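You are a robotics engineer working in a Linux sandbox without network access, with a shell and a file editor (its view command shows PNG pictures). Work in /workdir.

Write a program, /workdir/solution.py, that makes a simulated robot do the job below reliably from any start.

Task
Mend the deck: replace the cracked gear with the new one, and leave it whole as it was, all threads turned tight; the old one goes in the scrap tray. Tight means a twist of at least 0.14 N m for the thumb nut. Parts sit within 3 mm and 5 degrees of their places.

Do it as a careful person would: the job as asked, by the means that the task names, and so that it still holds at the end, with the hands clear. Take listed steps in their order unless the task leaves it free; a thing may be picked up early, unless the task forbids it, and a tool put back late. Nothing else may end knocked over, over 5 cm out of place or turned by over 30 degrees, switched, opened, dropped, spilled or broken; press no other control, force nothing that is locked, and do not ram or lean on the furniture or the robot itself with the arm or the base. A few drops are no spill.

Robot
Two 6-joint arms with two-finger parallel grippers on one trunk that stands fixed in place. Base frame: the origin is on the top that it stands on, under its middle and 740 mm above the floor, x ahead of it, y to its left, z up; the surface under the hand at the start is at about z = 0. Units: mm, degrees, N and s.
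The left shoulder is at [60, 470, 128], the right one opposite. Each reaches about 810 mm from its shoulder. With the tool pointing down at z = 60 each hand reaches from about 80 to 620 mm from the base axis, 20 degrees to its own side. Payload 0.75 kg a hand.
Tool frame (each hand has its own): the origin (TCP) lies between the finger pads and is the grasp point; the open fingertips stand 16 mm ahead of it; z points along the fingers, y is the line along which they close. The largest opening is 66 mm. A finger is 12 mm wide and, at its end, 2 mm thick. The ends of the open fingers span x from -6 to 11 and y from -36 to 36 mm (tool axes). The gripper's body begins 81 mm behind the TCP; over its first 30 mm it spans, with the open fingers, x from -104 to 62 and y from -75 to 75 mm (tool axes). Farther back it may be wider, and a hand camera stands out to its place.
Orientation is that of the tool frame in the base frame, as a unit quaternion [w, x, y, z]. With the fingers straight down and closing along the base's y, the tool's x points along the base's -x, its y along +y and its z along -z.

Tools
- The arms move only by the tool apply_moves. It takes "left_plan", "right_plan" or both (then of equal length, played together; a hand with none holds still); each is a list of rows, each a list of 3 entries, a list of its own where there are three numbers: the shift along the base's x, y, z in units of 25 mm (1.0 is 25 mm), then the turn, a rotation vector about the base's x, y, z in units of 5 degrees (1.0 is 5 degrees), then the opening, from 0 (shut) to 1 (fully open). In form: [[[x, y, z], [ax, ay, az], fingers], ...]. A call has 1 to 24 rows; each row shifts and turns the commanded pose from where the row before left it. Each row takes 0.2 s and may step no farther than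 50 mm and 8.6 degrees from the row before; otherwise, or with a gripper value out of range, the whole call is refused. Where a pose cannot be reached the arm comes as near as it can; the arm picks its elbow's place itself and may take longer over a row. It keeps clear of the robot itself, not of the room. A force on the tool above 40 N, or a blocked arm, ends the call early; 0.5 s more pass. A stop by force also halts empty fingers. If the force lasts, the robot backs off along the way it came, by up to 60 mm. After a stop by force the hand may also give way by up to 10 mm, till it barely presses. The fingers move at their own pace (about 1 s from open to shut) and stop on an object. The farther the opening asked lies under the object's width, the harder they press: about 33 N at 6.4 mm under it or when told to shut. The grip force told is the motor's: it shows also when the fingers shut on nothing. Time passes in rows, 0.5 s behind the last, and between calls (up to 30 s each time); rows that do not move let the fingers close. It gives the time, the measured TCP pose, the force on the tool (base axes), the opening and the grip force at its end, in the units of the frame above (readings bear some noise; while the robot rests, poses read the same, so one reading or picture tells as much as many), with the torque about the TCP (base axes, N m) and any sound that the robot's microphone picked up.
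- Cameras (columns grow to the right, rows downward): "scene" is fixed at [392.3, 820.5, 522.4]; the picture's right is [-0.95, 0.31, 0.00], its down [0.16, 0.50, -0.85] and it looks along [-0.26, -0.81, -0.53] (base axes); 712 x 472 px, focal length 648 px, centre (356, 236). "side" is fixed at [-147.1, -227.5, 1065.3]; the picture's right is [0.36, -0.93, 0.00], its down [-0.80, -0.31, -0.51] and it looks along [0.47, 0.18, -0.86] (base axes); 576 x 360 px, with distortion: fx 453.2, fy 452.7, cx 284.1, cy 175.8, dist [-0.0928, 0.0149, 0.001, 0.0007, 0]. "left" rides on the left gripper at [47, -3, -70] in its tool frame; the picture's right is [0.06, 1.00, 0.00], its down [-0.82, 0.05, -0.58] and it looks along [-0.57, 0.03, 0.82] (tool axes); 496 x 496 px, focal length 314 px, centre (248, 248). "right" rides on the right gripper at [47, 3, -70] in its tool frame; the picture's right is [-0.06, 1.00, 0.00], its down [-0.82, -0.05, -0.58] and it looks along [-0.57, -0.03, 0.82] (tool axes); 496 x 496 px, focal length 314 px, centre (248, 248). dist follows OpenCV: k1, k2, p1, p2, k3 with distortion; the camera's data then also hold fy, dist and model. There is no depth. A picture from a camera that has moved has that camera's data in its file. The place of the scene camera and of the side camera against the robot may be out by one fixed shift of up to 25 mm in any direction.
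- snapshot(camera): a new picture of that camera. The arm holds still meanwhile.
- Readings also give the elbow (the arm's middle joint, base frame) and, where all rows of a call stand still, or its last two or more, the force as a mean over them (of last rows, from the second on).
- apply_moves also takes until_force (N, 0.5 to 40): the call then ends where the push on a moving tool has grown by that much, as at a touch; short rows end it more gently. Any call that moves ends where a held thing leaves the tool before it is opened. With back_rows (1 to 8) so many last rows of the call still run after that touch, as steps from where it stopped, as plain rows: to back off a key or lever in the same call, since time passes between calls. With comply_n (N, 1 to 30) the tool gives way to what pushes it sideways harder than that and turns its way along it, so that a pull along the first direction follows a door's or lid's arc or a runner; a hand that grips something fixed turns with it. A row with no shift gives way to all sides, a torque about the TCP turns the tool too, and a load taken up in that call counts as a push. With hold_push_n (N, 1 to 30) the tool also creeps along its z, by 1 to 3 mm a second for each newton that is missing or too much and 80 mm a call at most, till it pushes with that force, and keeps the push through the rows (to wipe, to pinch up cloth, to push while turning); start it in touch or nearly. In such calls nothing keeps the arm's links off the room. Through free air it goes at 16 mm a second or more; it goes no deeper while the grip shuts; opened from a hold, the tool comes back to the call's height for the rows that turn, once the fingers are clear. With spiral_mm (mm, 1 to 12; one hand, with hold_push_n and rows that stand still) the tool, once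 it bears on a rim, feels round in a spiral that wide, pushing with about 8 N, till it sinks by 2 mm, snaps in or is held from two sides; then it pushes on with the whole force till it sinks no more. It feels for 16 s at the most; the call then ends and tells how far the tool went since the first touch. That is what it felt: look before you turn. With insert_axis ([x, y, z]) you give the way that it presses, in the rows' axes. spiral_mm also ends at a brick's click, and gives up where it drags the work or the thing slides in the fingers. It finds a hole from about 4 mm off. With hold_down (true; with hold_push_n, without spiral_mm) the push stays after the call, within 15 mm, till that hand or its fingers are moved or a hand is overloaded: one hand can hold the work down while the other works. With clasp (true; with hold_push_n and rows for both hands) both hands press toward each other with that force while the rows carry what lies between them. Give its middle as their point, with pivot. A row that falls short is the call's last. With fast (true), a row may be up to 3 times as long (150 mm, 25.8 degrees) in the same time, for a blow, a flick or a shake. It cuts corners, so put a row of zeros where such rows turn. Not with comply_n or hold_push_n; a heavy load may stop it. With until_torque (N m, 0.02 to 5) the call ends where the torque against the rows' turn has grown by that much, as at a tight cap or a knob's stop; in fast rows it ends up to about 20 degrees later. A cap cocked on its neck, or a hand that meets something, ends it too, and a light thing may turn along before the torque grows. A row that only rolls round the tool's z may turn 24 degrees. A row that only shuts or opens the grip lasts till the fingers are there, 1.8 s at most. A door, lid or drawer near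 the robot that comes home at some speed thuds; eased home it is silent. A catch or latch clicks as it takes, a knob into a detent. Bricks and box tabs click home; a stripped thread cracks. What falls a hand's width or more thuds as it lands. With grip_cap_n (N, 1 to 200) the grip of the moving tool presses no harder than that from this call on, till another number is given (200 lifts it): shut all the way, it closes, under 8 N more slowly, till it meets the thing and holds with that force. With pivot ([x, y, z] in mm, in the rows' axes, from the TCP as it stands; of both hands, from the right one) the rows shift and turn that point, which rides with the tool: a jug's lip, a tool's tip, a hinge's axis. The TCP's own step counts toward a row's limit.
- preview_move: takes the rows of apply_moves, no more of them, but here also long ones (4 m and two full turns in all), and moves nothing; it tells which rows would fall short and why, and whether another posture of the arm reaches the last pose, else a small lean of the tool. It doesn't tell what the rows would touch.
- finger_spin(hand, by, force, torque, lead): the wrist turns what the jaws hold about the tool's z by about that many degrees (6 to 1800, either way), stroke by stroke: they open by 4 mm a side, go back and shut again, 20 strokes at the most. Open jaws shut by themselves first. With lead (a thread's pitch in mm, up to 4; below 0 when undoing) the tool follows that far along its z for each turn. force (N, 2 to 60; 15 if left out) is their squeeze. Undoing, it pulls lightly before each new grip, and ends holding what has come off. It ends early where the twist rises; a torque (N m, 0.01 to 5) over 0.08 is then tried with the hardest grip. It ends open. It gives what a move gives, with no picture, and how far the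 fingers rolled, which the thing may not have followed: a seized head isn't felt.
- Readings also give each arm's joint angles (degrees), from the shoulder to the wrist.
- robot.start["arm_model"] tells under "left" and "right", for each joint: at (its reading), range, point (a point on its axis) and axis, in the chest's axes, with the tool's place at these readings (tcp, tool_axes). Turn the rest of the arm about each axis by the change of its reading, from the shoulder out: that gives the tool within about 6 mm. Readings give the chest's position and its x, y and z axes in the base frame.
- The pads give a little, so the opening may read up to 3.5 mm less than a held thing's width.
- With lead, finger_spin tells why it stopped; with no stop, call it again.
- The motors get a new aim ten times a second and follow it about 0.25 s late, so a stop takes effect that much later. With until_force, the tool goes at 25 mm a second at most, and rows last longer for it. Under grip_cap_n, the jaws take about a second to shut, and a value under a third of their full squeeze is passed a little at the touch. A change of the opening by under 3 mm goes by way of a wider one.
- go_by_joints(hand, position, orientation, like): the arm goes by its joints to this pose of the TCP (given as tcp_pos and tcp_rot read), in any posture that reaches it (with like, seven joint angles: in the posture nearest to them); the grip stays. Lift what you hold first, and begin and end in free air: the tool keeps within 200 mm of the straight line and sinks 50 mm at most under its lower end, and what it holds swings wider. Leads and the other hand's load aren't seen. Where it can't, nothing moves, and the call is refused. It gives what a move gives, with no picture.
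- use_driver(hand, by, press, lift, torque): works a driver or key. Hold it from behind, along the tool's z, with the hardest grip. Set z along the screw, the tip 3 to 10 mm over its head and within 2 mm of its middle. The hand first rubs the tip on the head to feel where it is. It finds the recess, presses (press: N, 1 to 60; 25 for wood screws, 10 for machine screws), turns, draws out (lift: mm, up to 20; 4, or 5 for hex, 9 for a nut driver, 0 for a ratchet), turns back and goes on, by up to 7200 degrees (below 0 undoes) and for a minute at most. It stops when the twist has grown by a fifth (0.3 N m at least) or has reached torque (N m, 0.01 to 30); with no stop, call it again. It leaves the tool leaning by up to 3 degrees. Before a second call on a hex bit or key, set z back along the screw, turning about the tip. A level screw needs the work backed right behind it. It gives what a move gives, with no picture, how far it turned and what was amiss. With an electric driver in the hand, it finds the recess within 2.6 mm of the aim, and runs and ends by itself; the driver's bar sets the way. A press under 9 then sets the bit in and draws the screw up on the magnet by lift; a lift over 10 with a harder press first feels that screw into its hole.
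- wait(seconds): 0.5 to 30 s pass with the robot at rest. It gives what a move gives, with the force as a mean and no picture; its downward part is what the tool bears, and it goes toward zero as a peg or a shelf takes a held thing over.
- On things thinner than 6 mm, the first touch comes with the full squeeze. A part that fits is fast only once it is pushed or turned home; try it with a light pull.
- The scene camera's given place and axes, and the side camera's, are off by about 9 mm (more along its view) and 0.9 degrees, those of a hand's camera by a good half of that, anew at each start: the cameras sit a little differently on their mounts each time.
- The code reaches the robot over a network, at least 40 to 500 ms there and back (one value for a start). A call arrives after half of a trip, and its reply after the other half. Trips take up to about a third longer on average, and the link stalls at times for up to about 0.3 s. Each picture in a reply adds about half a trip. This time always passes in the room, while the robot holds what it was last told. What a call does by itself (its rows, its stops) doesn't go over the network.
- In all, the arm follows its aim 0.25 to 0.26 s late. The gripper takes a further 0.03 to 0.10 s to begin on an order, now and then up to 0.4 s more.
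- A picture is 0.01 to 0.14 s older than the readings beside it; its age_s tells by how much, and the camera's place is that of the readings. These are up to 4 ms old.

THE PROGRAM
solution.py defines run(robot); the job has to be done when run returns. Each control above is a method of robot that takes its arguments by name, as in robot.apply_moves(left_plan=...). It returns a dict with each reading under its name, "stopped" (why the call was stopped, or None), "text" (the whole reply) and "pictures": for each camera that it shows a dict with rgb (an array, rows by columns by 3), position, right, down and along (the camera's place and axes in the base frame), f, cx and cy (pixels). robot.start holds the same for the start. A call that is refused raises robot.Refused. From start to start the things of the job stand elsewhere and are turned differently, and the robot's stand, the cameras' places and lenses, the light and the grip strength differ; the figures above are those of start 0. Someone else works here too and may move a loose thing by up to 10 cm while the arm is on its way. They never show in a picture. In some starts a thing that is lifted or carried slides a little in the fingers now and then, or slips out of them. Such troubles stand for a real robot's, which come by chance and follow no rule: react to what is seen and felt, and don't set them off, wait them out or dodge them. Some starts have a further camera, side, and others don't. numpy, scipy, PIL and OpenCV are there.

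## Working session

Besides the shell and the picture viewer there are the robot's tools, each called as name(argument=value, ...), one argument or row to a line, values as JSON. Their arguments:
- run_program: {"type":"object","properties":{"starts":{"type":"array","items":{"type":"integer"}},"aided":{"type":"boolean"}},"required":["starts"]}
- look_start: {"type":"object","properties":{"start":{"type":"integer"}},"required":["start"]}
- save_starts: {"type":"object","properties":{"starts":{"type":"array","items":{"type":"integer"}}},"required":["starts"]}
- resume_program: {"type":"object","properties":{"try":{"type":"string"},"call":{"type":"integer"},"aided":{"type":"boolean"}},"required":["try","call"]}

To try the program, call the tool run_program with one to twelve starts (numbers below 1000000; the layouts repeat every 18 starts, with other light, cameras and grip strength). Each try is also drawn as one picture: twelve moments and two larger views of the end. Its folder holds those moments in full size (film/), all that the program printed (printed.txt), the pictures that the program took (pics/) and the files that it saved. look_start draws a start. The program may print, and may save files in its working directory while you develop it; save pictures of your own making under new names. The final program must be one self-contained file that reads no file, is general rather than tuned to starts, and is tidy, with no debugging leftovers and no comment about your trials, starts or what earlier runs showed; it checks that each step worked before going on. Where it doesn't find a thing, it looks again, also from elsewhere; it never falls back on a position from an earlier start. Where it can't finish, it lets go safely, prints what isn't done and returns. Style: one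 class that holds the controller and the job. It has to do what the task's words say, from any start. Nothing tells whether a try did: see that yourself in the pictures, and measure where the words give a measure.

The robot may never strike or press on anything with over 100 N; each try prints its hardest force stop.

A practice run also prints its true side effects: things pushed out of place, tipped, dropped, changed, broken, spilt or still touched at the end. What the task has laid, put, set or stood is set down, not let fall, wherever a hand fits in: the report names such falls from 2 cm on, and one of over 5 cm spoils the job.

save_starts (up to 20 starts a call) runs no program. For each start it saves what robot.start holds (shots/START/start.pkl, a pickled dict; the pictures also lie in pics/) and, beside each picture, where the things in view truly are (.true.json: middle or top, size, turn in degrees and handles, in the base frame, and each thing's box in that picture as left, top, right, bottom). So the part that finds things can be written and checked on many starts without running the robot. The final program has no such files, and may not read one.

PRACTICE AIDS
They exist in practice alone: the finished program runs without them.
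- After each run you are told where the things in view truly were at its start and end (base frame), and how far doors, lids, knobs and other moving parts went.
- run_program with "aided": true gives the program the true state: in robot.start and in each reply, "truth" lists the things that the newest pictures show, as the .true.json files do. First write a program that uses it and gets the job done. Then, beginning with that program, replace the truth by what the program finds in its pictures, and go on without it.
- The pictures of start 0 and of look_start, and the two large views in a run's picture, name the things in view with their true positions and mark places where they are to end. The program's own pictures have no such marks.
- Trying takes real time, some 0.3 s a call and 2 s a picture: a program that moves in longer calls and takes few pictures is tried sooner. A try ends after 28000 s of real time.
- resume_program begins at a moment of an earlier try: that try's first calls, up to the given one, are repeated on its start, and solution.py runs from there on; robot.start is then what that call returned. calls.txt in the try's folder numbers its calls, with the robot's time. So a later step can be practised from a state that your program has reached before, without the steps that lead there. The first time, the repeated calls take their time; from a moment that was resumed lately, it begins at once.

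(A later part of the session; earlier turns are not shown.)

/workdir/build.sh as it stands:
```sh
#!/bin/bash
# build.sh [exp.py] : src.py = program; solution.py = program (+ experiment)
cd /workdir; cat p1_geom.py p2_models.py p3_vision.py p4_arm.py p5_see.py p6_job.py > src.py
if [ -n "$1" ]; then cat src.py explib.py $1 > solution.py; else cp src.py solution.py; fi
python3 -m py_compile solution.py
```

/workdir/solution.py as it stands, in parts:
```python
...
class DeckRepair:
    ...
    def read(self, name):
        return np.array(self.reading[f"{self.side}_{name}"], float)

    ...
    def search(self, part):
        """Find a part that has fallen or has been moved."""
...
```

```bash
cd /workdir && sed -n 330,650p p6_job.py
```

```text
                raise RuntimeError(f"the hand met something on its way to the {part.name}")
            found = self.locate(self.look(), part, place)
            if found is None and tilt_of(place) < 15 and distance > 20:
                raise RuntimeError(f"the {part.name} was lost from sight")
            if found is not None:
                goal, place = found @ inv(place) @ goal, found
        self.settle(shift(z=4) @ goal, 1.0, 1.5, 1.5)
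        self.grip(part, place, goal, hold.width)
        self.move(shift(z=15) @ self.tool, 5)

    def fetch(self, part):
        """Take up a loose part so that it hangs upright in the fingers, turning it and laying it down as often as that needs."""
        for _ in range(ATTEMPTS):
            self.pick_up(part)
            if self.width == part.width and tilt_of(FLIP @ self.in_hand) < 12 and abs(self.in_hand[0, 3]) < 10:
                return
            self.lay_down()
        raise RuntimeError(f"the {part.name} couldn't be stood up")

    def grip_on_deck(self, part):
        """Grip a part on its seat."""
        self.opening = part.width + 11
        self.travel(self.hand_on_deck(part, self.deck))
        self.move(shift(z=max(8, 62 - part.seat[2, 3])) @ self.hand_on_deck(part, self.see_deck()))
        deck = self.see_deck()
        goal = self.hand_on_deck(part, deck)
        self.move(shift(z=5) @ goal, 8)
        self.settle(shift(z=3) @ goal, 0.7, 1.5)
        self.grip(part, deck @ part.seat, goal, part.width)

    def take_out(self, part):
        """Draw a part straight up off its pin. False if it is held fast."""
        self.grip_on_deck(part)
        part.fitted, start = False, self.tool
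        for _ in range(12):
            if self.foot_z > part.entry + 3:
                return True
            if self.push < -8:
                break
            rise = self.tool[2, 3] - start[2, 3]
            self.move(shift(z=rise + (4 if rise < 2 else 9)) @ start, 3)
        self.move(start, 4)
        self.release()
        part.fitted = True
        return False

    def set_down(self, goal, place):
        """From above, lower the held part to a place till it is borne there, let go and draw the fingers back."""
        part, goal = self.held, self.resting(goal, place)
        self.move(shift(z=14) @ goal, 12)
        self.move(shift(z=2) @ goal, 4)
        for _ in range(6):
            if self.push < 4:
                self.step([-UP, -UP, STILL])
        lying = self.tool @ self.in_hand
        part.leads = [(lying @ middle_of(part.shape))[:3, 3]]
        if max(tilt_of(lying), tilt_of(FLIP @ self.in_hand)) < 35:   # a part that was turned over is looked at afresh
            part.pose = standing([*part.leads[0][:2], self.lowest(self.tool)], yaw_of(lying))
        self.clear &= outside(part.shape[0], yaw_of(lying), MAP - part.leads[0][:2]) > 4
        self.release()
        self.move(self.tool @ shift(z=-20), 10)

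    def lay_down(self):
        """Put the held part on a bare place of the mat."""
        part = self.held
        for _ in range(4):
            place = self.free_place(part)
            goal = self.best_laying(place, self.bearing(place))
            self.carry(goal)
            view = self.look()
            self.see_held(view)
            self.note_bench(view, place)
            if self.clear[outside(part.shape[0], yaw_of(goal @ self.in_hand), MAP - place[:2, 3]) < 20].all():
                break
        self.set_down(goal, place)

    def rest_on_plate(self):
        """Put the held nut on the deck's plate beside its stud, or on the mat if something lies there."""
        nut, rest = self.held, shift(np.sign(self.held.seat[0, 3]) * NUT_REST[0], *NUT_REST[1:])
        if depth_in(self.things_but(nut), apply(self.deck @ rest, surface_of(NUT))).max() > 1:
            return self.lay_down()
        goal = self.best_laying(self.deck @ rest, self.view_yaw(self.deck @ rest))
        self.carry(goal)
        self.set_down(goal, self.see_deck() @ rest)

    def insert(self):
        """Put the held part on its pin and let it down to its seat."""
        part = self.held
        mouth = shift(part.seat[0, 3], 0, part.entry)
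        self.carry(self.hand_with_part(self.deck @ mouth))
        for _ in range(3):
            self.move(shift(z=8) @ self.hand_with_part(self.see_deck() @ mouth), 12)
            deck = self.see_deck()
            if norm(yaw_and_lean(self.hand_with_part(deck @ mouth))[1]) > 20:
                break
            self.settle(shift(z=2.5) @ self.hand_with_part(deck @ mouth), 0.4, 1.0, 3 if part.round else 0.5)
            rim = (deck @ mouth)[2, 3]
            press = self.lean_on(-(5 if part.shape is NUT else 8) * UP[:3])
            self.step([(rim - 0.3 - self.foot_z) / 3 * UP] * 3 + [press / 5] * 5 + [STILL] * 2)
            if self.foot_z < rim - min(3, (part.entry - part.seat[2, 3]) / 2):
                return self.push_home(deck @ part.seat, press)
            if self.push > 5:   # it stands on the pin's top, which tells how low it hangs
                self.in_hand = along_sight(self.in_hand, self.mount, max(0, self.foot_z - rim))
            self.step([-press / 2] * 2)
            self.move(shift(z=8) @ self.tool, 3)
        raise RuntimeError(f"the {part.name} doesn't go on its pin")

    def push_home(self, seat, press):
        """Take back the press that led the held part onto its pin, lower the part the rest of the way and let go."""
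        steps = [(press[2] * UP - press) / 2] * 2 if self.foot_z > seat[2, 3] + 2 else [-press / 2]
        self.step(steps + [STILL])
        for _ in range(8):
            rest = self.foot_z - seat[2, 3]
            if rest < 1 or self.push > 9:
                break
            self.step([-min(rest + 1, 9) / 3 * UP] * 3 + [STILL])
        self.held.fitted = True
        self.release()

    # ------------------------------------------------------------ the thumb nuts

    def over_nut(self, nut, turn):
        """Bring the open fingers round a nut, their tips halfway between its top and the bridge; gives that pose."""
        def hand(deck):
            place = apply(deck, [nut.seat[0, 3], 0, (NUT_Z + nut.seat[2, 3] + 11) / 2 + TIP_AHEAD])
            return hand_pose(place, self.bearing(deck @ nut.seat) + turn)

        self.opening = nut.width + 10
        if norm(gap(self.tool, hand(self.deck))) > 8:
            self.travel(hand(self.deck))
            self.move(shift(z=4) @ hand(self.see_deck()), 10)
        goal = hand(self.see_deck())
        self.settle(goal, 1.2, 1.8, 4)
        return goal

    def stroke(self, nut, angle, correction, **limits):
        """Shut the fingers, turn the nut, open and turn back. Gives the twist at the turn's end, or the limit that ended it."""
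        start = self.q[5]
        reached = self.play(self.rows(correction) + self.finger_rows(0) + self.roll_rows(angle) + self.rows(STILL) * 2, **limits)
        turned, twist = (self.q[5] - start, limits["until_torque"]) if reached else (angle, self.twist)
        gripped = self.grips(nut.width)
        self.roll_back(turned, nut.width + 10)
        if not gripped:
            raise RuntimeError("the fingers missed the thumb nut")
        nut.seat[2, 3] = np.clip(nut.seat[2, 3] + turned / 360 * PITCH, NUT_Z, LOOSE_NUT_Z)
        return twist

    def strokes(self, nut, angle, count, **limits):
        """Turn a nut stroke by stroke, anticlockwise for a positive angle; yields the twist of each."""
        goal = self.over_nut(nut, -np.sign(angle) * STROKE / 2)
        for k in range(count):
            miss = gap(self.tool, goal)
            if k % 4 == 3 or norm(miss[:2]) > 2.5 or abs(miss[2]) > 3:
                goal = self.over_nut(nut, -np.sign(angle) * STROKE / 2)
            yield self.stroke(nut, angle, np.r_[0.7 * gap(self.tool, goal)[:3], 0, 0, 0], **limits)

    def undo(self, nut):
        """Spin a nut till it comes off its stud, and lift it."""
        count = int(np.ceil((LOOSE_NUT_Z - nut.seat[2, 3]) / PITCH * 360 / STROKE))
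        for _ in range(4):
            if count:
                list(self.strokes(nut, STROKE, count))
            if self.take_out(nut):
                return
            count = 3
        raise RuntimeError("a thumb nut doesn't come off")

    def tighten(self, nut):
        """Screw a nut down till it is snug, then twist it till the fingers slip on it at more than the twist asked."""
        if not any(twist >= SNUG for twist in self.strokes(nut, -STROKE, 14, until_torque=SNUG)):
            self.on_seat(nut)
            self.undo(nut)
            raise RuntimeError("a thumb nut doesn't run down its stud")
        nut.seat[2, 3] = NUT_Z
        # These strokes have no limit of torque: at such a stop the wrist springs back, and that loosens the nut.
        hard = (twist for twist in self.strokes(nut, -35, 8) if twist > 1.15 * TIGHT)
        if len(list(islice(hard, 2))) < 2:
            raise RuntimeError("a thumb nut isn't tight enough")
        if not self.on_seat(nut) or nut.seat[2, 3] > NUT_Z:
            raise RuntimeError("a thumb nut doesn't sit on the bridge")

    # ------------------------------------------------------------ the steps of the job

    def make_room(self):
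        """If the hand can't work well on the deck, draw it by its bridge a little way over bare mat."""
        def unease(way):
            radii = [self.radius(shift(*way) @ self.deck @ shift(x)) - spare for x, spare in ((-STUD_X, 0), (0, 12), (STUD_X, 0))]
            return 3 * max(0, WORK_RADII[0] - min(radii)) + max(0, max(radii) - WORK_RADII[1]) + norm(way) / 3

        def under(way, margin):
            return outside(DECK[1], yaw_of(self.deck), MAP - self.deck[:2, 3] - way) < margin

        taken = ~self.clear & ~under(0, 20)
        ways = square_grid(LONGEST_SLIDE, 3.0).reshape(-1, 2)
        ends = (self.deck[:3, 3] - self.deck_home - CREEP * unit(self.bearing(self.deck)))[:2] + ways
        ways = ways[np.maximum(norm(ways, axis=1), norm(ends, axis=1)) <= LONGEST_SLIDE]
        way = next((way for way in sorted(ways, key=unease) if not (taken & under(way, 12)).any()), STILL[:2])
        if norm(way) < 7:
            return
        self.grip_on_deck(self.bridge)
        self.held = None
        start, ahead = self.tool, np.r_[way, 0] / norm(way)
        self.step([self.lean_on(7 * ahead + 9 * UP[:3]) / 3] * 3 + [STILL])
        for _ in range(12):
            rest = way - gap(start, self.tool)[:2]
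            if rest @ ahead[:2] < 3:
                break
            self.step([self.lean_on((9 + self.push) * UP[:3])])
            self.move(shift(*rest * min(1, 8 / norm(rest))) @ self.tool, 3)
        self.ease()
        self.set_fingers(self.bridge.width + 11)
        self.deck = level(self.tool @ inv(start) @ self.deck, 0)
        self.travel(self.tool)
        self.see_deck()
        self.clear &= ~under(0, 4)

    def is_on(self, part):
        """Whether a part is on its seat; after a trouble, look."""
        return self.on_seat(part) if self.troubled else part.fitted

    def take(self, part):
        """Take a part off the deck, or from where it has fallen. True if it came from its seat."""
        if not self.is_on(part):
            self.pick_up(part)
            return False
        if part.shape is NUT:
            self.undo(part)
        elif not self.take_out(part):
            raise RuntimeError(f"the {part.name} doesn't come off")
        return True

    def remove(self, part):
        """Take a part off the deck and put it by."""
        if self.take(part) and part.shape is NUT:
            self.rest_on_plate()
        else:
            self.lay_down()

    def scrap(self):
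        """Lay the cracked gear in the tray, and look that it lies there."""
        gear, tray = self.old_gear, self.tray
        if tray.pose is None:
            tray.pose = self.best_sighting(self.survey(), tray)
        if tray.pose is None:
            raise RuntimeError("the scrap tray wasn't found")
        self.take(gear)
        if not self.confirm(tray):
            raise RuntimeError("the scrap tray isn't where it was")
        self.see_held(self.look())
        floor = tray.pose @ shift(z=TRAY_FLOOR)
        goal = self.best_laying(floor, self.bearing(floor))
        self.carry(goal)
        self.set_down(goal, floor)
        image, seen = from_above(self.look_at(floor[:3, 3], self.bearing(floor), 130), MAP_X, MAP_Y, TRAY_FLOOR + GEAR[0].z1)
        within = seen & (outside(TRAY[0], yaw_of(floor), MAP - floor[:2, 3]) < -4)
        if (within & self.has_tint(image, gear.tint)).sum() * CELL ** 2 < GEAR[0].size ** 2:
            raise RuntimeError("the cracked gear doesn't lie in the tray")

    def install(self, part):
        """Put a part on the deck and look that it sits there; a nut is then turned tight."""
        if not self.is_on(part):
            self.fetch(part)
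            self.insert()
            if not self.on_seat(part):
                raise RuntimeError(f"the {part.name} doesn't sit in its place")
        if part.shape is NUT:
            self.tighten(part)

    def get_clear(self):
        """Raise the hand out of what it is at, and empty it."""
        if not self.held:
            self.set_fingers(self.read("gripper_width") + 10)
        self.move(shift(z=15) @ self.tool, 5)
        if self.held:
            self.lay_down()

    def attempt(self, step, *arguments):
        """Do a step; after a trouble, get clear, see where the deck is and try again. False if it can't be done."""
        for k in range(ATTEMPTS):
            self.troubled = k > 0
            try:
                if self.troubled:
                    self.get_clear()
                    if self.deck is not None:
                        self.find_deck()
                step(*arguments)
                return True
            except (RuntimeError, self.robot.Refused) as trouble:
                print(f"Trouble: {trouble}.")
        return False

    def withdraw(self):
        """Leave the hand empty and high over the bench."""
        for _ in range(3):
            try:
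                self.get_clear()
                return self.travel(self.tool, 200)
            except (RuntimeError, self.robot.Refused) as trouble:
                print(f"Trouble: {trouble}.")

    def run(self):
        first, second = self.nuts
        steps = [("finding the things", self.prepare), ("making room", self.make_room),
                 ("taking the first nut off", self.remove, first), ("taking the second nut off", self.remove, second),
                 ("taking the bridge off", self.remove, self.bridge), ("scrapping the cracked gear", self.scrap),
                 ("fitting the new gear", self.install, self.new_gear), ("fitting the bridge", self.install, self.bridge),
                 ("screwing the first nut on", self.install, first), ("screwing the second nut on", self.install, second)]
        undone = []
        for k, (name, step, *arguments) in enumerate(steps):
            if self.attempt(step, *arguments):
                continue
            undone.append(name)
            if step != self.scrap or self.old_gear.fitted or self.held:
                undone += [name for name, *_ in steps[k + 1:]]
                break
        self.withdraw()
        print(f"Not done: {', '.join(undone)}." if undone else "The deck is mended.")


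def run(robot):
    DeckRepair(robot).run()
```

```bash
cd /workdir && cat p4_arm.py
```

```text
# ---------------------------------------------------------------- the job

JOINTS = [0, 1, 3, 4, 5, 6]
DEAD_BAND = np.array([0.06, 0.55, 0.28, 0.22, 0.05, 0.05])    # a joint's command leads it by this much
SAG = np.array([0, 0.115, 0.063, 0, 0, 0])                    # and by this much more for each mm of lift per degree
STIFFNESS = np.array([0.8, 2.7, 3.8, 0.7, 1.7, 0.13])         # N m per degree
TOOL_LENGTH = 200.0
WRIST_REACH, STEADY_REACH = 596.0, 577.0                      # past the second, the stretched arm dips as it settles
WRIST_TURN = 160.0
TRAVEL_Z = 112.0

# The bench's map, and the places (distance and bearing from the shoulder) from which it is surveyed.
CELL = 4.0
MAP_X, MAP_Y = np.arange(-100, 700, CELL), np.arange(-300, 700, CELL)
MAP = np.dstack(np.meshgrid(MAP_X, MAP_Y, indexing="ij"))
SURVEY_Z = 320.0
SURVEY = [(150, 0), (140, -45), (130, -85), (330, -80), (440, -58), (340, -40)]
WIDE_SURVEY = [(160, 40)] + SURVEY

VOXEL = np.array([2.0, 2.0, 3.0])   # the grid on which a fallen part is sought

WORK_RADII = 162.0, 510.0   # between these distances from the shoulder the hand works well on the deck
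LONGEST_SLIDE = 42.0        # how far the deck may end from its first place
CREEP = 18.0                # how far the work on the nuts may draw it toward the shoulder
LEANS = 40.0, 30.0, 45.0    # how far the hand may lean near the bench: sideways, with its camera up, with its camera down
NUT_REST = 54, -30, 30      # where a nut waits on the deck's plate
LOOSE_NUT_Z = 63.8          # where a nut rests on its stud before the thread takes
STROKE, PITCH = 235.0, 0.8
SNUG, TIGHT = 0.09, 0.14
ATTEMPTS = 8

# The kinds of things. holds: ways to hold one, the usual one first, each as the middle of the hold with y along the
# closing line, the width there, and how far the fingertips pass that middle. tilts: how it can lie by itself.
NUT_KIND = dict(shape=NUT, round=True, tilts=(0, 45, 90, 180), holds=[(shift(z=7.75), 18.8, 7.05)])
GEAR_KIND = dict(shape=GEAR, round=True, tilts=(0, 139, 180), holds=[(shift(z=10.5), 13.7, 4.8), (shift(z=2.5), 39.5, 6.0)])
BRIDGE_KIND = dict(shape=BRIDGE, round=False, tilts=(0, 90, 180),
                   holds=[(pose(rot([roll, 0, 0]), (x, 0, 4.5)), width, depth)
                          for x in (0, -22, 22) for roll, width, depth in ((0, 17.3, 3.8), (90, 8.5, 1.0))])


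def deck_part(name, kind, tint, seat, entry, fitted=True):
    """A part of the deck.

    seat is its place on the deck, and entry the height at which its foot meets the pin that leads it there.
    pose tells where it lies loose; while that isn't known, leads are the places where it may be.
    """
    middle, width, depth = kind["holds"][0]
    return SimpleNamespace(name=name, tint=tint, seat=seat, entry=entry, fitted=fitted, pose=None, leads=[],
                           width=width, grip_z=middle[2, 3] - depth + TIP_AHEAD, **kind)


class DeckRepair:
    """The arm's controller and the steps of the repair."""

    def __init__(self, robot):
        self.robot = robot
        self.reading = robot.start
        self.mat = self.deck = self.deck_home = self.held = self.in_hand = self.width = None
        self.clear, self.troubled = np.zeros(MAP.shape[:2], bool), False
        self.nuts = [deck_part("thumb nut", NUT_KIND, YELLOW_TINT, shift(x, 0, NUT_Z), STUD_TOP) for x in (-STUD_X, STUD_X)]
        self.bridge = deck_part("bridge", BRIDGE_KIND, NEUTRAL_TINT, shift(z=BRIDGE_Z), STUD_TOP)
        self.old_gear = deck_part("cracked gear", GEAR_KIND, YELLOW_TINT, shift(z=GEAR_Z), SHAFT_TOP)
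        self.new_gear = deck_part("new gear", GEAR_KIND, NEUTRAL_TINT, shift(z=GEAR_Z), SHAFT_TOP, fitted=False)
        self.tray = SimpleNamespace(name="scrap tray", shape=TRAY, tint=RED_TINT, round=False, fitted=False, pose=None)
        self.parts = [*self.nuts, self.bridge, self.old_gear, self.new_gear, self.tray]

    # ------------------------------------------------------------ the arm

    def use(self, side):
        """Make this arm the one that all further moves and pictures refer to."""
        start = self.robot.start
        model, chest = start["arm_model"][side], np.round(start["chest position"])
        axes = np.array(model["axis"])[JOINTS]
        tool = pose(Rotation.from_matrix(np.transpose(model["tool_axes"])).as_matrix(), model["tcp"] + chest)
        self.chain = SimpleNamespace(axes=axes / norm(axes, axis=1)[:, None], at=np.array(model["at"])[JOINTS],
                                     points=np.array(model["point"])[JOINTS] + chest, tool=tool)
        self.side, self.shoulder = side, self.chain.points[1]
        self.given_mount = inv(tool) @ camera_pose(start["pictures"][side])
        self.mount = self.given_mount
        self.offsets, self.slack = np.zeros(6), np.zeros(6)
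        self.opening, self.roll_axis = FULL_OPENING, -UP[:3]
        self.q = self.read_joints()

    def read(self, name):
        return np.array(self.reading[f"{self.side}_{name}"], float)

    def read_joints(self):
        """The joint angles, refined by the finer reading of the tool's pose."""
        q = self.read("joint angles")[JOINTS]
        T, J = forward(self.chain, q)
        told = pose(Rotation.from_quat(np.roll(self.read("tcp_rot"), -1)).as_matrix(), self.read("tcp_pos"))
        weights = 1 / np.repeat([0.1, 0.06], 3) ** 2
        return q + np.linalg.solve(J.T @ (J * weights[:, None]) + np.eye(6) / 0.04 ** 2, J.T @ (weights * gap(T, told)))

    @property
    def tool(self):
        """Where the tool truly is."""
        return forward(self.chain, self.q + self.offsets)[0]

    def bearing(self, T):
        return heading(T[:2, 3] - self.shoulder[:2])

    def radius(self, T):
        return norm(T[:2, 3] - self.shoulder[:2])

    def within_reach(self, T, reach=WRIST_REACH):
        """The pose, leant away from the shoulder by as little as brings the wrist within reach."""
        axis = -unit(self.bearing(T) + 90)
        for angle in np.arange(0, 60, 0.2):
            leant = pose(rot(axis * angle) @ T[:3, :3], T[:3, 3])
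            if norm(apply(leant, [0, 0, -TOOL_LENGTH]) - self.shoulder) <= reach:
                break
        return leant

    def drawn_back(self, T):
        """The pose, brought within reach and drawn back along its fingers to the height of travel."""
        T = self.within_reach(T)
        return T @ shift(z=(TRAVEL_Z - T[2, 3]) / T[2, 2])

    def path(self, start, goal, pace):
        """Poses on the straight way to the goal, turning so that the wrist never passes its stop."""
        ends = []
        for T in (start, goal):
            yaw, lean = yaw_and_lean(T)
            ends.append(np.r_[T[:3, 3], self.bearing(T) + wrap(yaw - self.bearing(T)), lean])
        way = ends[1] - ends[0]
        count = int(max(1, np.ceil(norm(way[:3]) / pace), np.ceil(norm(way[3:]) / 7.8)))
        return [self.within_reach(hand_pose(v[:3], v[3], v[4:])) for v in np.linspace(*ends, count + 1)[1:]]

    def call(self, control, **arguments):
        start = self.tool[:3, 3]
        self.reading = getattr(self.robot, control)(**arguments)
        self.q = self.read_joints()
        if self.reading["stopped"] or self.fell_short:
            self.slack, self.roll_axis = np.zeros(6), self.command_for(self.q, 0)[:3, 2]
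        if self.held and not self.grips(self.width):
            part, self.held, back = self.held, None, start - self.tool[:3, 3]
            way = max(norm(back[:2]), 1)
            part.leads = [self.tool[:3, 3] + back * min(1, far / way) for far in np.arange(40, way + 40, 130)]
            raise RuntimeError(f"the {part.name} slipped out of the fingers")

    @property
    def fell_short(self):
        """Whether the last call ended early, at a pose that the arm couldn't take."""
        return "out of reach" in self.reading["text"]

    def grips(self, width):
        return abs(self.read("gripper_width") - width) < 3

    def row(self, step):
        return [(step[:3] / 25).tolist(), (step[3:] / 5).tolist(), self.opening / FULL_OPENING]

    def rows(self, step, longest=8.5):
        """The rows that shift and turn the command by this step."""
        count = int(np.ceil(max(norm(step[:3]) / 49, norm(step[3:]) / longest, 1e-6)))
        self.roll_axis = rot(step[3:]) @ self.roll_axis
        return [self.row(step / count)] * count

    def roll_rows(self, angle, longest=23.6):
        """The rows that turn the wrist alone; positive is anticlockwise as seen from above."""
        return self.rows(np.r_[0, 0, 0, -self.roll_axis * angle], longest)

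    def roll_back(self, angle, opening):
        """Open the fingers and undo a turn of the wrist; the tool's wobble on the way tells how to correct the turns' axis."""
        axis = self.tool[:3, 2]
        self.play(self.finger_rows(opening) + self.roll_rows(-angle))
        if abs(angle) > 90:
            cone = rot(-self.roll_axis * angle) - np.eye(3)
            aim = self.roll_axis + np.r_[np.linalg.solve(cone[:2, :2], (axis - self.tool[:3, 2])[:2]), 0] / 2
            self.roll_axis = aim / norm(aim)

    def finger_rows(self, opening):
        self.opening = opening
        return self.rows(STILL)

    def play(self, rows, **limits):
        """Play rows. True if they ended at a limit of torque; any other stop is a trouble."""
        for k in range(0, len(rows), 24):
            self.call("apply_moves", **{self.side + "_plan": rows[k:k + 24]}, **limits)
            stopped = self.reading["stopped"]
            if stopped and limits and "torque" in stopped:
                return True
            if stopped:
                raise RuntimeError(f"the arm was stopped ({stopped.split(';')[0]})")
            if self.fell_short:
                break
        return False

    def step(self, steps):
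        self.play([row for step in steps for row in self.rows(step)])

    def command_for(self, q, slack):
        """The commanded pose under which the soft joints come to rest at these angles."""
        return forward(self.chain, q + slack + SAG * forward(self.chain, q)[1][2])[0]

    def lean_on(self, force):
        """The command's step under which a tool that is held fast pushes with this force, and no other."""
        J = forward(self.chain, self.q)[1]
        return J @ (np.degrees(J[:3]).T @ force / 1000 / STIFFNESS)

    def ease(self):
        """Take back the force with which the tool bears on something."""
        self.step([self.lean_on(self.read("wrist_force")) / 3] * 3 + [STILL])

    def steps_along(self, poses):
        """The command's steps that lead the tool along these poses, and the joints' aims at the end."""
        q, slack = self.q, self.slack
        aims = [self.command_for(q, slack)]
        for T in poses:
            ahead = inverse(self.chain, T, q + self.offsets) - self.offsets
            slack = np.where(np.abs(ahead - q) > 0.03, np.sign(ahead - q) * DEAD_BAND, slack)
            q = ahead
            aims.append(self.command_for(q, slack))
        return [gap(a, b) for a, b in zip(aims, aims[1:])], q + slack

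    def follow(self, poses):
        """Send the tool along these poses; where it falls short of one, go on with the next."""
        for _ in range(3):
            steps, aims = self.steps_along(poses)
            self.step(steps + [STILL])
            if not self.fell_short:
                self.slack = np.clip(aims - self.q, -DEAD_BAND, DEAD_BAND)
                return
            poses = poses[np.argmin([norm(gap(self.tool, T)) for T in poses]) + 1:] or poses[-1:]

    def move(self, goal, pace=20.0):
        self.follow(self.path(self.tool, goal, pace))

    def way_over(self, goal, height, clear=TRAVEL_Z, pace=40.0):
        """The poses that lead straight up to a clear height, and on to a height above the goal."""
        start, poses = self.tool, []
        if start[2, 3] < clear - 4:
            poses = self.path(start, shift(z=clear - start[2, 3]) @ start, min(pace, 25))
        return poses + self.path(poses[-1] if poses else start, shift(z=height - goal[2, 3]) @ goal, pace)

    def travel(self, goal, height=TRAVEL_Z):
        self.follow(self.way_over(goal, height))

    def carry(self, goal):
        """Bring the held part over a pose of the hand; the shorter the way, the lower and the more slowly."""
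        way = norm(goal[:2, 3] - self.tool[:2, 3])
        height = STUD_TOP + 4 + min(way / 6, 24) + max(T[2, 3] - self.lowest(T) for T in (self.tool, goal))
        self.follow(self.way_over(goal, height, height, np.clip(way / 5, 8, 25)))

    def lowest(self, tool):
        """The height of the lowest point of the held part and of the fingertips, with the tool at this pose."""
        tips = shifts([-1.5, 8.3], np.array([-1, 1]) * (self.width / 2 + 7), [TIP_AHEAD])[:, :3, 3]
        return min(apply(tool @ self.in_hand, surface_of(self.held.shape))[:, 2].min(), apply(tool, tips)[:, 2].min() - 0.6)

    def can_reach(self, goal):
        """Whether the hand gets to this pose, and a little nearer to the shoulder, without meeting the robot."""
        way = self.way_over(goal, TRAVEL_Z)
        poses = way[::-5][::-1] + [self.within_reach(shift(*unit(self.bearing(goal)) * -k) @ goal) for k in (0, 5)]
        rows = [self.row(step) for step in self.steps_along(poses)[0]]
        return "fall short" not in self.robot.preview_move(**{self.side + "_plan": rows})["text"]

    def settle(self, goal, across=0.5, height=1.0, turn=0.8):
        """Close in on a pose from above, by small hops that always load the joints the same way."""
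        goal = self.within_reach(goal)
        for k in range(12):
            miss = gap(self.tool, goal)
            if max(norm(miss[:2]) / across, abs(miss[2]) / height, norm(miss[3:5]) / 0.8, abs(miss[5]) / turn) < 1 + k ** 2 / 80:
                return
            self.step([miss * (0.8 if k < 2 else 0.6) + 8 * UP, STILL, -4 * UP, -4 * UP, STILL])
        raise RuntimeError("the hand didn't get to its place")

    def set_fingers(self, opening):
        self.play(self.finger_rows(min(opening, FULL_OPENING)))

    @property
    def push(self):
        """How hard the tool presses down."""
        return self.read("wrist_force")[2]

    @property
    def twist(self):
        """How hard the tool twists clockwise, as seen from above."""
        return -self.read("wrist_torque") @ self.tool[:3, 2]
```

```bash
cd /workdir && ./build.sh && cat > unused.py <<'EOF'
import ast, re, collections, builtins
src = open('solution.py').read()
tree = ast.parse(src)
defs = []
for node in tree.body:
    if isinstance(node, (ast.FunctionDef, ast.ClassDef)):
        defs.append(node.name)
        if isinstance(node, ast.ClassDef):
            defs += [n.name for n in node.body if isinstance(n, ast.FunctionDef)]
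    elif isinstance(node, ast.Assign):
        for t in node.targets:
            defs += [n.id for n in ast.walk(t) if isinstance(n, ast.Name)]
    elif isinstance(node, (ast.Import, ast.ImportFrom)):
        defs += [(a.asname or a.name).split('.')[0] for a in node.names]
uses = collections.Counter()
for n in ast.walk(tree):
    if isinstance(n, ast.Name) and isinstance(n.ctx, ast.Load): uses[n.id] += 1
    if isinstance(n, ast.Attribute) and isinstance(n.ctx, ast.Load): uses[n.attr] += 1
print('unused', [d for d in defs if not uses[d]])
print('dups', [d for d, c in collections.Counter(defs).items() if c > 1])
# undefined globals / unused locals
import symtable
top = symtable.symtable(src, 'solution.py', 'exec')
known = set(s.get_name() for s in top.get_symbols() if s.is_assigned() or s.is_imported() or s.is_namespace()) | set(dir(builtins))
def walk(t):
    for s in t.get_symbols():
        if s.is_global() and s.get_name() not in known: print('undefined', t.get_name(), s.get_name())
        if t.get_type() == 'function' and s.is_local() and not s.is_referenced() and s.get_name() not in ('_', 'self', '.0'):
            if not any(s.get_name() in [x.get_name() for x in c.get_symbols()] for c in desc(t)):
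                print('unused local', t.get_name(), s.get_name())
    for c in t.get_children(): walk(c)
def desc(t):
    for c in t.get_children():
        yield c
        yield from desc(c)
walk(top)
stores = {n.attr for n in ast.walk(tree) if isinstance(n, ast.Attribute) and isinstance(n.ctx, ast.Store)}
print('attrs never read', [a for a in stores if not uses[a]])
print('longest line', max(len(l) for l in src.splitlines()), 'lines', len(src.splitlines()))
print([l for l in src.splitlines() if re.search(r'open\(|pickle|truth|imwrite|\.save', l)])
EOF
python3 unused.py; sed -n 1,30p solution.py
```

```text
unused ['__init__']
dups ['run']
unused local moved x
unused local moved z
unused local hand_points width
unused local shape_edges corner
unused local fit edges
unused local points_in levels
unused local points_in grid
unused local edge_volumes along_x
unused local edge_volumes along_y
unused local lambda eye
unused local misses offsets
unused local misses camera
unused local misses deck
unused local things_but part
unused local rough_poses axis
unused local judge like
unused local see_held slides
attrs never read []
longest line 147 lines 1726
[]
"""Mend the tape deck: swap its cracked idler gear for the new one.

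One arm does the job, guided by its own camera. The camera's place on the hand is measured
from the fingers' outline and the joints' offsets from pictures of the deck. Parts are located
by fitting edge models to the pictures. Units are mm and degrees; poses are 4 x 4 matrices.
"""
from itertools import islice, product
from types import SimpleNamespace

import cv2
import numpy as np
from scipy.spatial.transform import Rotation

inv, norm = np.linalg.inv, np.linalg.norm
STILL, UP = np.zeros(6), np.eye(6)[2]


# ---------------------------------------------------------------- geometry

def changed(thing, **fields):
    """A copy with other values in some fields."""
    return SimpleNamespace(**{**vars(thing), **fields})


def pose(R=None, p=(0, 0, 0)):
    T = np.eye(4)
    T[:3, 3] = p
    if R is not None:
        T[:3, :3] = R
    return T
```

```bash
cd /workdir && python3 - <<'EOF'
import ast
tree = ast.parse(open('solution.py').read())
for f in ast.walk(tree):
    if isinstance(f, ast.FunctionDef):
        loads = {n.id for n in ast.walk(f) if isinstance(n, ast.Name) and isinstance(n.ctx, ast.Load)}
        stores = {n.id for n in ast.walk(f) if isinstance(n, ast.Name) and isinstance(n.ctx, ast.Store)} | {a.arg for a in f.args.args}
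        left = stores - loads - {'_', 'self'}
        if left: print(f.name, left)
EOF
rm -rf old/v8; mkdir -p old/v8 && cp p?_*.py solution.py old/v8/
```

```text
rough_poses {'axis'}
```

run_program(
  starts=[108,109,110,111,112,113],
  aided=false,
)

```text
start 108: the program ran to its end; ended at 1293 s after 631 calls; force stops 0; side effects: none; picture: runs/038_start108/film.png
truly, at the start (base frame, mm): tape deck middle [109.0, 300.0, 34.0], turned -86.0 degrees; reel hub middle [124.0, 322.0, 41.0], turned -86.0 degrees; reel hub middle [126.0, 280.0, 41.0], turned -86.0 degrees; gear middle [361.0, 340.0, 8.0], turned 158.0 degrees; gear bridge middle [95.0, 299.0, 55.0], turned -86.0 degrees; thumb nut middle [91.0, 351.0, 65.0], turned -86.0 degrees; thumb nut middle [99.0, 247.0, 65.0], turned -86.0 degrees; cracked gear middle [95.0, 299.0, 41.0], turned -86.0 degrees; scrap tray top [144.0, 92.0, 4.0], turned 124.0 degrees; leaflet middle [515.0, -255.0, 133.0], turned -90.0 degrees; keypad case middle [246.0, -360.0, 13.0], turned -90.0 degrees; leaflet middle [509.0, 228.0, 133.0], turned -90.0 degrees; switch board middle [246.0, -235.0, 6.0], turned -87.0 degrees
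truly, at the end (base frame, mm): tape deck middle [119.0, 270.0, 34.0], turned -87.0 degrees; reel hub middle [134.0, 292.0, 41.0], turned -87.0 degrees; reel hub middle [136.0, 250.0, 41.0], turned -87.0 degrees; gear middle [105.0, 270.0, 41.0], turned -19.0 degrees; gear bridge middle [105.0, 269.0, 54.0], turned -87.0 degrees; thumb nut middle [102.0, 321.0, 65.0], turned 176.0 degrees; thumb nut middle [107.0, 217.0, 65.0], turned 65.0 degrees; cracked gear middle [144.0, 92.0, 12.0], turned -168.0 degrees; scrap tray top [144.0, 92.0, 4.0], turned 124.0 degrees; scrap tray middle [144.0, 92.0, 10.0], turned 124.0 degrees; leaflet middle [515.0, -255.0, 133.0], turned -90.0 degrees; keypad case middle [246.0, -360.0, 13.0], turned -90.0 degrees; switch board middle [246.0, -235.0, 6.0], turned -87.0 degrees; leaflet middle [509.0, 228.0, 133.0], turned -90.0 degrees; top frame middle [246.0, -115.0, 13.0], turned -92.0 degrees
Trouble: the bridge was lost from sight.
Trouble: the thumb nut slipped out of the fingers.
The deck is mended.

start 109: the program ran to its end; ended at 770 s after 379 calls; force stops 0; side effects: none; picture: runs/038_start109/film.png
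truly, at the start (base frame, mm): tape deck middle [214.0, 112.0, 34.0], turned -95.0 degrees; reel hub middle [232.0, 132.0, 41.0], turned -95.0 degrees; reel hub middle [228.0, 90.0, 41.0], turned -95.0 degrees; gear middle [357.0, 209.0, 8.0], turned 46.0 degrees; gear bridge middle [200.0, 114.0, 55.0], turned -95.0 degrees; thumb nut middle [205.0, 165.0, 65.0], turned -95.0 degrees; thumb nut middle [195.0, 62.0, 65.0], turned -95.0 degrees; cracked gear middle [200.0, 114.0, 41.0], turned -95.0 degrees; scrap tray top [300.0, -100.0, 4.0], turned 159.0 degrees; scrap tray middle [300.0, -100.0, 10.0], turned 159.0 degrees; leaflet middle [571.0, 50.0, 133.0], turned -88.0 degrees; top frame middle [296.0, -315.0, 13.0], turned -92.0 degrees
truly, at the end (base frame, mm): tape deck middle [207.0, 124.0, 34.0], turned -99.0 degrees; reel hub middle [226.0, 142.0, 41.0], turned -99.0 degrees; reel hub middle [219.0, 100.0, 41.0], turned -99.0 degrees; gear middle [193.0, 127.0, 41.0], turned 85.0 degrees; gear bridge middle [193.0, 126.0, 54.0], turned -99.0 degrees; thumb nut middle [202.0, 178.0, 65.0], turned 56.0 degrees; thumb nut middle [185.0, 75.0, 65.0], turned 51.0 degrees; cracked gear middle [302.0, -98.0, 12.0], turned -157.0 degrees; scrap tray top [301.0, -101.0, 4.0], turned 159.0 degrees; scrap tray middle [301.0, -101.0, 10.0], turned 159.0 degrees; switch board middle [296.0, -435.0, 6.0], turned -87.0 degrees; keypad case middle [296.0, -560.0, 13.0], turned -90.0 degrees; top frame middle [296.0, -315.0, 13.0], turned -92.0 degrees; leaflet middle [565.0, -455.0, 133.0], turned -90.0 degrees; leaflet middle [571.0, 50.0, 133.0], turned -88.0 degrees
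The deck is mended.

start 110: the program ran to its end; ended at 631 s after 355 calls; force stops 0; side effects: none; picture: runs/038_start110/film.png
truly, at the start (base frame, mm): tape deck middle [73.0, 222.0, 34.0], turned -38.0 degrees; reel hub middle [66.0, 248.0, 41.0], turned -38.0 degrees; reel hub middle [100.0, 222.0, 41.0], turned -38.0 degrees; gear middle [223.0, 315.0, 8.0], turned -5.0 degrees; gear bridge middle [65.0, 211.0, 55.0], turned -38.0 degrees; thumb nut middle [23.0, 243.0, 65.0], turned -38.0 degrees; thumb nut middle [106.0, 180.0, 65.0], turned -38.0 degrees; cracked gear middle [65.0, 211.0, 41.0], turned -38.0 degrees; scrap tray top [251.0, 150.0, 4.0], turned 164.0 degrees; leaflet middle [465.0, -255.0, 133.0], turned -90.0 degrees; keypad case middle [196.0, -360.0, 13.0], turned -90.0 degrees; leaflet middle [440.0, 278.0, 133.0], turned -89.0 degrees; switch board middle [196.0, -235.0, 6.0], turned -87.0 degrees; scrap tray middle [251.0, 150.0, 10.0], turned 164.0 degrees; top frame middle [196.0, -115.0, 13.0], turned -92.0 degrees
truly, at the end (base frame, mm): tape deck middle [75.0, 234.0, 34.0], turned -37.0 degrees; reel hub middle [68.0, 259.0, 41.0], turned -37.0 degrees; reel hub middle [102.0, 234.0, 41.0], turned -37.0 degrees; gear middle [66.0, 223.0, 41.0], turned 89.0 degrees; gear bridge middle [67.0, 222.0, 54.0], turned -37.0 degrees; thumb nut middle [25.0, 254.0, 65.0], turned 115.0 degrees; thumb nut middle [108.0, 191.0, 65.0], turned 118.0 degrees; cracked gear middle [249.0, 149.0, 12.0], turned -160.0 degrees; scrap tray top [251.0, 150.0, 4.0], turned 164.0 degrees; scrap tray middle [251.0, 150.0, 10.0], turned 164.0 degrees; leaflet middle [465.0, -255.0, 133.0], turned -90.0 degrees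; keypad case middle [196.0, -360.0, 13.0], turned -90.0 degrees; leaflet middle [440.0, 278.0, 133.0], turned -89.0 degrees; switch board middle [196.0, -235.0, 6.0], turned -87.0 degrees; top frame middle [196.0, -115.0, 13.0], turned -92.0 degrees
The deck is mended.

start 111: the program ran to its end; ended at 832 s after 395 calls; force stops 0; side effects: none; picture: runs/038_start111/film.png
truly, at the start (base frame, mm): tape deck middle [198.0, 75.0, 34.0], turned -108.0 degrees; reel hub middle [220.0, 90.0, 41.0], turned -108.0 degrees; reel hub middle [206.0, 50.0, 41.0], turned -108.0 degrees; gear middle [403.0, 110.0, 8.0], turned 114.0 degrees; gear bridge middle [185.0, 80.0, 55.0], turned -108.0 degrees; thumb nut middle [201.0, 129.0, 65.0], turned -108.0 degrees; thumb nut middle [168.0, 30.0, 65.0], turned -108.0 degrees; cracked gear middle [185.0, 80.0, 41.0], turned -108.0 degrees; scrap tray top [392.0, -32.0, 4.0], turned 3.0 degrees; scrap tray middle [392.0, -32.0, 10.0], turned 3.0 degrees; top frame middle [346.0, -265.0, 13.0], turned -92.0 degrees; leaflet middle [602.0, 61.0, 133.0], turned -98.0 degrees; switch board middle [346.0, -385.0, 6.0], turned -87.0 degrees; leaflet middle [615.0, -405.0, 133.0], turned -90.0 degrees
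truly, at the end (base frame, mm): tape deck middle [191.0, 87.0, 34.0], turned -108.0 degrees; reel hub middle [213.0, 102.0, 41.0], turned -108.0 degrees; reel hub middle [200.0, 62.0, 41.0], turned -108.0 degrees; gear middle [178.0, 92.0, 41.0], turned 160.0 degrees; gear bridge middle [177.0, 91.0, 54.0], turned -108.0 degrees; thumb nut middle [193.0, 141.0, 65.0], turned 37.0 degrees; thumb nut middle [162.0, 42.0, 65.0], turned 44.0 degrees; cracked gear middle [390.0, -33.0, 12.0], turned -161.0 degrees; scrap tray top [392.0, -32.0, 4.0], turned 3.0 degrees; keypad case middle [346.0, -510.0, 13.0], turned -90.0 degrees; switch board middle [346.0, -385.0, 6.0], turned -87.0 degrees; scrap tray middle [392.0, -32.0, 10.0], turned 3.0 degrees; top frame middle [346.0, -265.0, 13.0], turned -92.0 degrees; leaflet middle [615.0, -405.0, 133.0], turned -90.0 degrees
The deck is mended.

start 112: the program ran to its end; ended at 663 s after 376 calls; force stops 0; side effects: none; picture: runs/038_start112/film.png
truly, at the start (base frame, mm): tape deck middle [262.0, 115.0, 34.0], turned -84.0 degrees; reel hub middle [276.0, 138.0, 41.0], turned -84.0 degrees; reel hub middle [281.0, 96.0, 41.0], turned -84.0 degrees; gear middle [380.0, -28.0, 8.0], turned -33.0 degrees; gear bridge middle [249.0, 113.0, 55.0], turned -84.0 degrees; thumb nut middle [243.0, 165.0, 65.0], turned -84.0 degrees; thumb nut middle [254.0, 62.0, 65.0], turned -84.0 degrees; cracked gear middle [249.0, 113.0, 41.0], turned -84.0 degrees; scrap tray top [251.0, -90.0, 4.0], turned -57.0 degrees; scrap tray middle [251.0, -90.0, 10.0], turned -57.0 degrees; leaflet middle [544.0, 139.0, 133.0], turned -91.0 degrees; top frame middle [296.0, -315.0, 13.0], turned -92.0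 degrees; switch board middle [296.0, -435.0, 6.0], turned -87.0 degrees
truly, at the end (base frame, mm): tape deck middle [253.0, 128.0, 34.0], turned -87.0 degrees; reel hub middle [268.0, 150.0, 41.0], turned -87.0 degrees; reel hub middle [270.0, 108.0, 41.0], turned -87.0 degrees; gear middle [239.0, 127.0, 41.0], turned 48.0 degrees; gear bridge middle [239.0, 127.0, 54.0], turned -87.0 degrees; thumb nut middle [236.0, 179.0, 65.0], turned 61.0 degrees; thumb nut middle [242.0, 76.0, 65.0], turned 70.0 degrees; cracked gear middle [250.0, -89.0, 12.0], turned -164.0 degrees; scrap tray top [251.0, -90.0, 4.0], turned -57.0 degrees; scrap tray middle [251.0, -90.0, 10.0], turned -57.0 degrees; switch board middle [296.0, -435.0, 6.0], turned -87.0 degrees; keypad case middle [296.0, -560.0, 13.0], turned -90.0 degrees; leaflet middle [544.0, 139.0, 133.0], turned -91.0 degrees; top frame middle [296.0, -315.0, 13.0], turned -92.0 degrees; leaflet middle [565.0, -455.0, 133.0], turned -90.0 degrees
The deck is mended.

start 113: the program ran to its end; ended at 674 s after 365 calls; force stops 0; side effects: none; picture: runs/038_start113/film.png
truly, at the start (base frame, mm): tape deck middle [185.0, 102.0, 34.0], turned -35.0 degrees; reel hub middle [177.0, 128.0, 41.0], turned -35.0 degrees; reel hub middle [212.0, 103.0, 41.0], turned -35.0 degrees; gear middle [369.0, 155.0, 8.0], turned -29.0 degrees; gear bridge middle [177.0, 91.0, 55.0], turned -35.0 degrees; thumb nut middle [135.0, 121.0, 65.0], turned -35.0 degrees; thumb nut middle [220.0, 61.0, 65.0], turned -35.0 degrees; cracked gear middle [177.0, 91.0, 41.0], turned -35.0 degrees; scrap tray top [396.0, -6.0, 4.0], turned -131.0 degrees; scrap tray middle [396.0, -6.0, 10.0],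 turned -131.0 degrees; top frame middle [346.0, -265.0, 13.0], turned -92.0 degrees; leaflet middle [600.0, 127.0, 133.0], turned -91.0 degrees; switch board middle [346.0, -385.0, 6.0], turned -87.0 degrees
truly, at the end (base frame, mm): tape deck middle [185.0, 110.0, 34.0], turned -37.0 degrees; reel hub middle [177.0, 135.0, 41.0], turned -37.0 degrees; reel hub middle [211.0, 110.0, 41.0], turned -37.0 degrees; gear middle [177.0, 99.0, 41.0], turned 69.0 degrees; gear bridge middle [177.0, 98.0, 54.0], turned -36.0 degrees; thumb nut middle [134.0, 130.0, 65.0], turned 118.0 degrees; thumb nut middle [218.0, 68.0, 65.0], turned 117.0 degrees; cracked gear middle [400.0, -10.0, 12.0], turned -159.0 degrees; scrap tray top [396.0, -6.0, 4.0], turned -131.0 degrees; scrap tray middle [396.0, -6.0, 10.0], turned -131.0 degrees; keypad case middle [346.0, -510.0, 13.0], turned -90.0 degrees; switch board middle [346.0, -385.0, 6.0], turned -87.0 degrees; top frame middle [346.0, -265.0, 13.0], turned -92.0 degrees; leaflet middle [600.0, 127.0, 133.0], turned -91.0 degrees; leaflet middle [615.0, -405.0, 133.0], turned -90.0 degrees
The deck is mended.
```

```bash
cd /workdir; ls runs/038_start108 runs/038_start108/film; cat runs/038_start108/printed.txt; grep -n "def rough_poses" -A32 p5_see.py
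```

```text
runs/038_start108:
calls.txt
film
film.png
pics
printed.txt
solution.py

runs/038_start108/film:
00_0s.png
01_42s.png
02_78s.png
03_133s.png
04_190s.png
05_272s.png
06_377s.png
07_532s.png
08_714s.png
09_923s.png
10_1107s.png
11_1293s.png
Trouble: the bridge was lost from sight.
Trouble: the thumb nut slipped out of the fingers.
The deck is mended.
153:    def rough_poses(self, views, part, place, reach):
154-        """Try a part in every posture at every point of a grid round a place; the likeliest poses, few of them alike."""
155-        middle = middle_of(part.shape)
156-        shape = moved(part.shape, 0, -middle[2, 3])
157-        rim = np.ceil((shape[0].size + 8) / VOXEL).astype(int)
158-        corner, size = np.r_[place[:2] - reach, -3], (np.array([2 * reach, 2 * reach, 72]) / VOXEL).astype(int)
159-        volumes = self.evidence(views, part, *(corner[k] + VOXEL[k] * np.arange(-rim[k], size[k] + rim[k]) for k in range(3)))
160-        volumes, inner, peaks = np.ascontiguousarray(volumes.transpose(0, 3, 1, 2)), points_in(shape, [0.5], max(5, shape[0].size / 6)), []
161-
162-        def mean(kinds, points):
163-            return sum(volumes[kind, k:k + size[2], i:i + size[0], j:j + size[1]]
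164-                       for kind, (i, j, k) in zip(kinds, np.round(points / VOXEL).astype(int) + rim)) / len(points)
165-
166-        for R in all_turns(part):
167-            rows = shape_edges(shape, 1000 * R[2])
168-            rows = rows[np.abs(rows[:, 3:6] @ R[2]) < 0.85]
169-            rows = rows[::max(1, len(rows) // 36)]
170-            headings = np.round(heading(R @ rows[:, 3:6].T) / 15).astype(int) % 12
171-            score = mean(headings, rows[:, :3] @ R.T) + mean([-1] * len(inner), inner @ R.T)
172-            for _ in range(3):
173-                k, i, j = np.unravel_index(score.argmax(), score.shape)
174-                peaks.append((score[k, i, j], pose(R, corner + VOXEL * (i, j, k))))
175-                score[:, max(i - 7, 0):i + 8, max(j - 7, 0):j + 8] = -9
176-        chosen, axis = [], 2 if part.round else 0
177-        for _, T in sorted(peaks, key=lambda peak: -peak[0]):
178-            near = [other for other in chosen if norm(other[:3, 3] - T[:3, 3]) < 15]
179-            if len(chosen) < 30 and len(near) < 8 and all(other[:3, 2] @ T[:3, 2] < 0.85 for other in near):
180-                chosen.append(T)
181-        return [T @ inv(middle) for T in chosen]
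182-
183-    def judge(self, views, part, guess):
184-        """Fit a part freely; its merit tells how well its edges and its tint show, and whether something bears it."""
185-        found = fit_shape(views, guess, part.shape, (5, 3, 2, 2), (12, 8, 3, 3, 3, 3), guess @ middle_of(part.shape))
```

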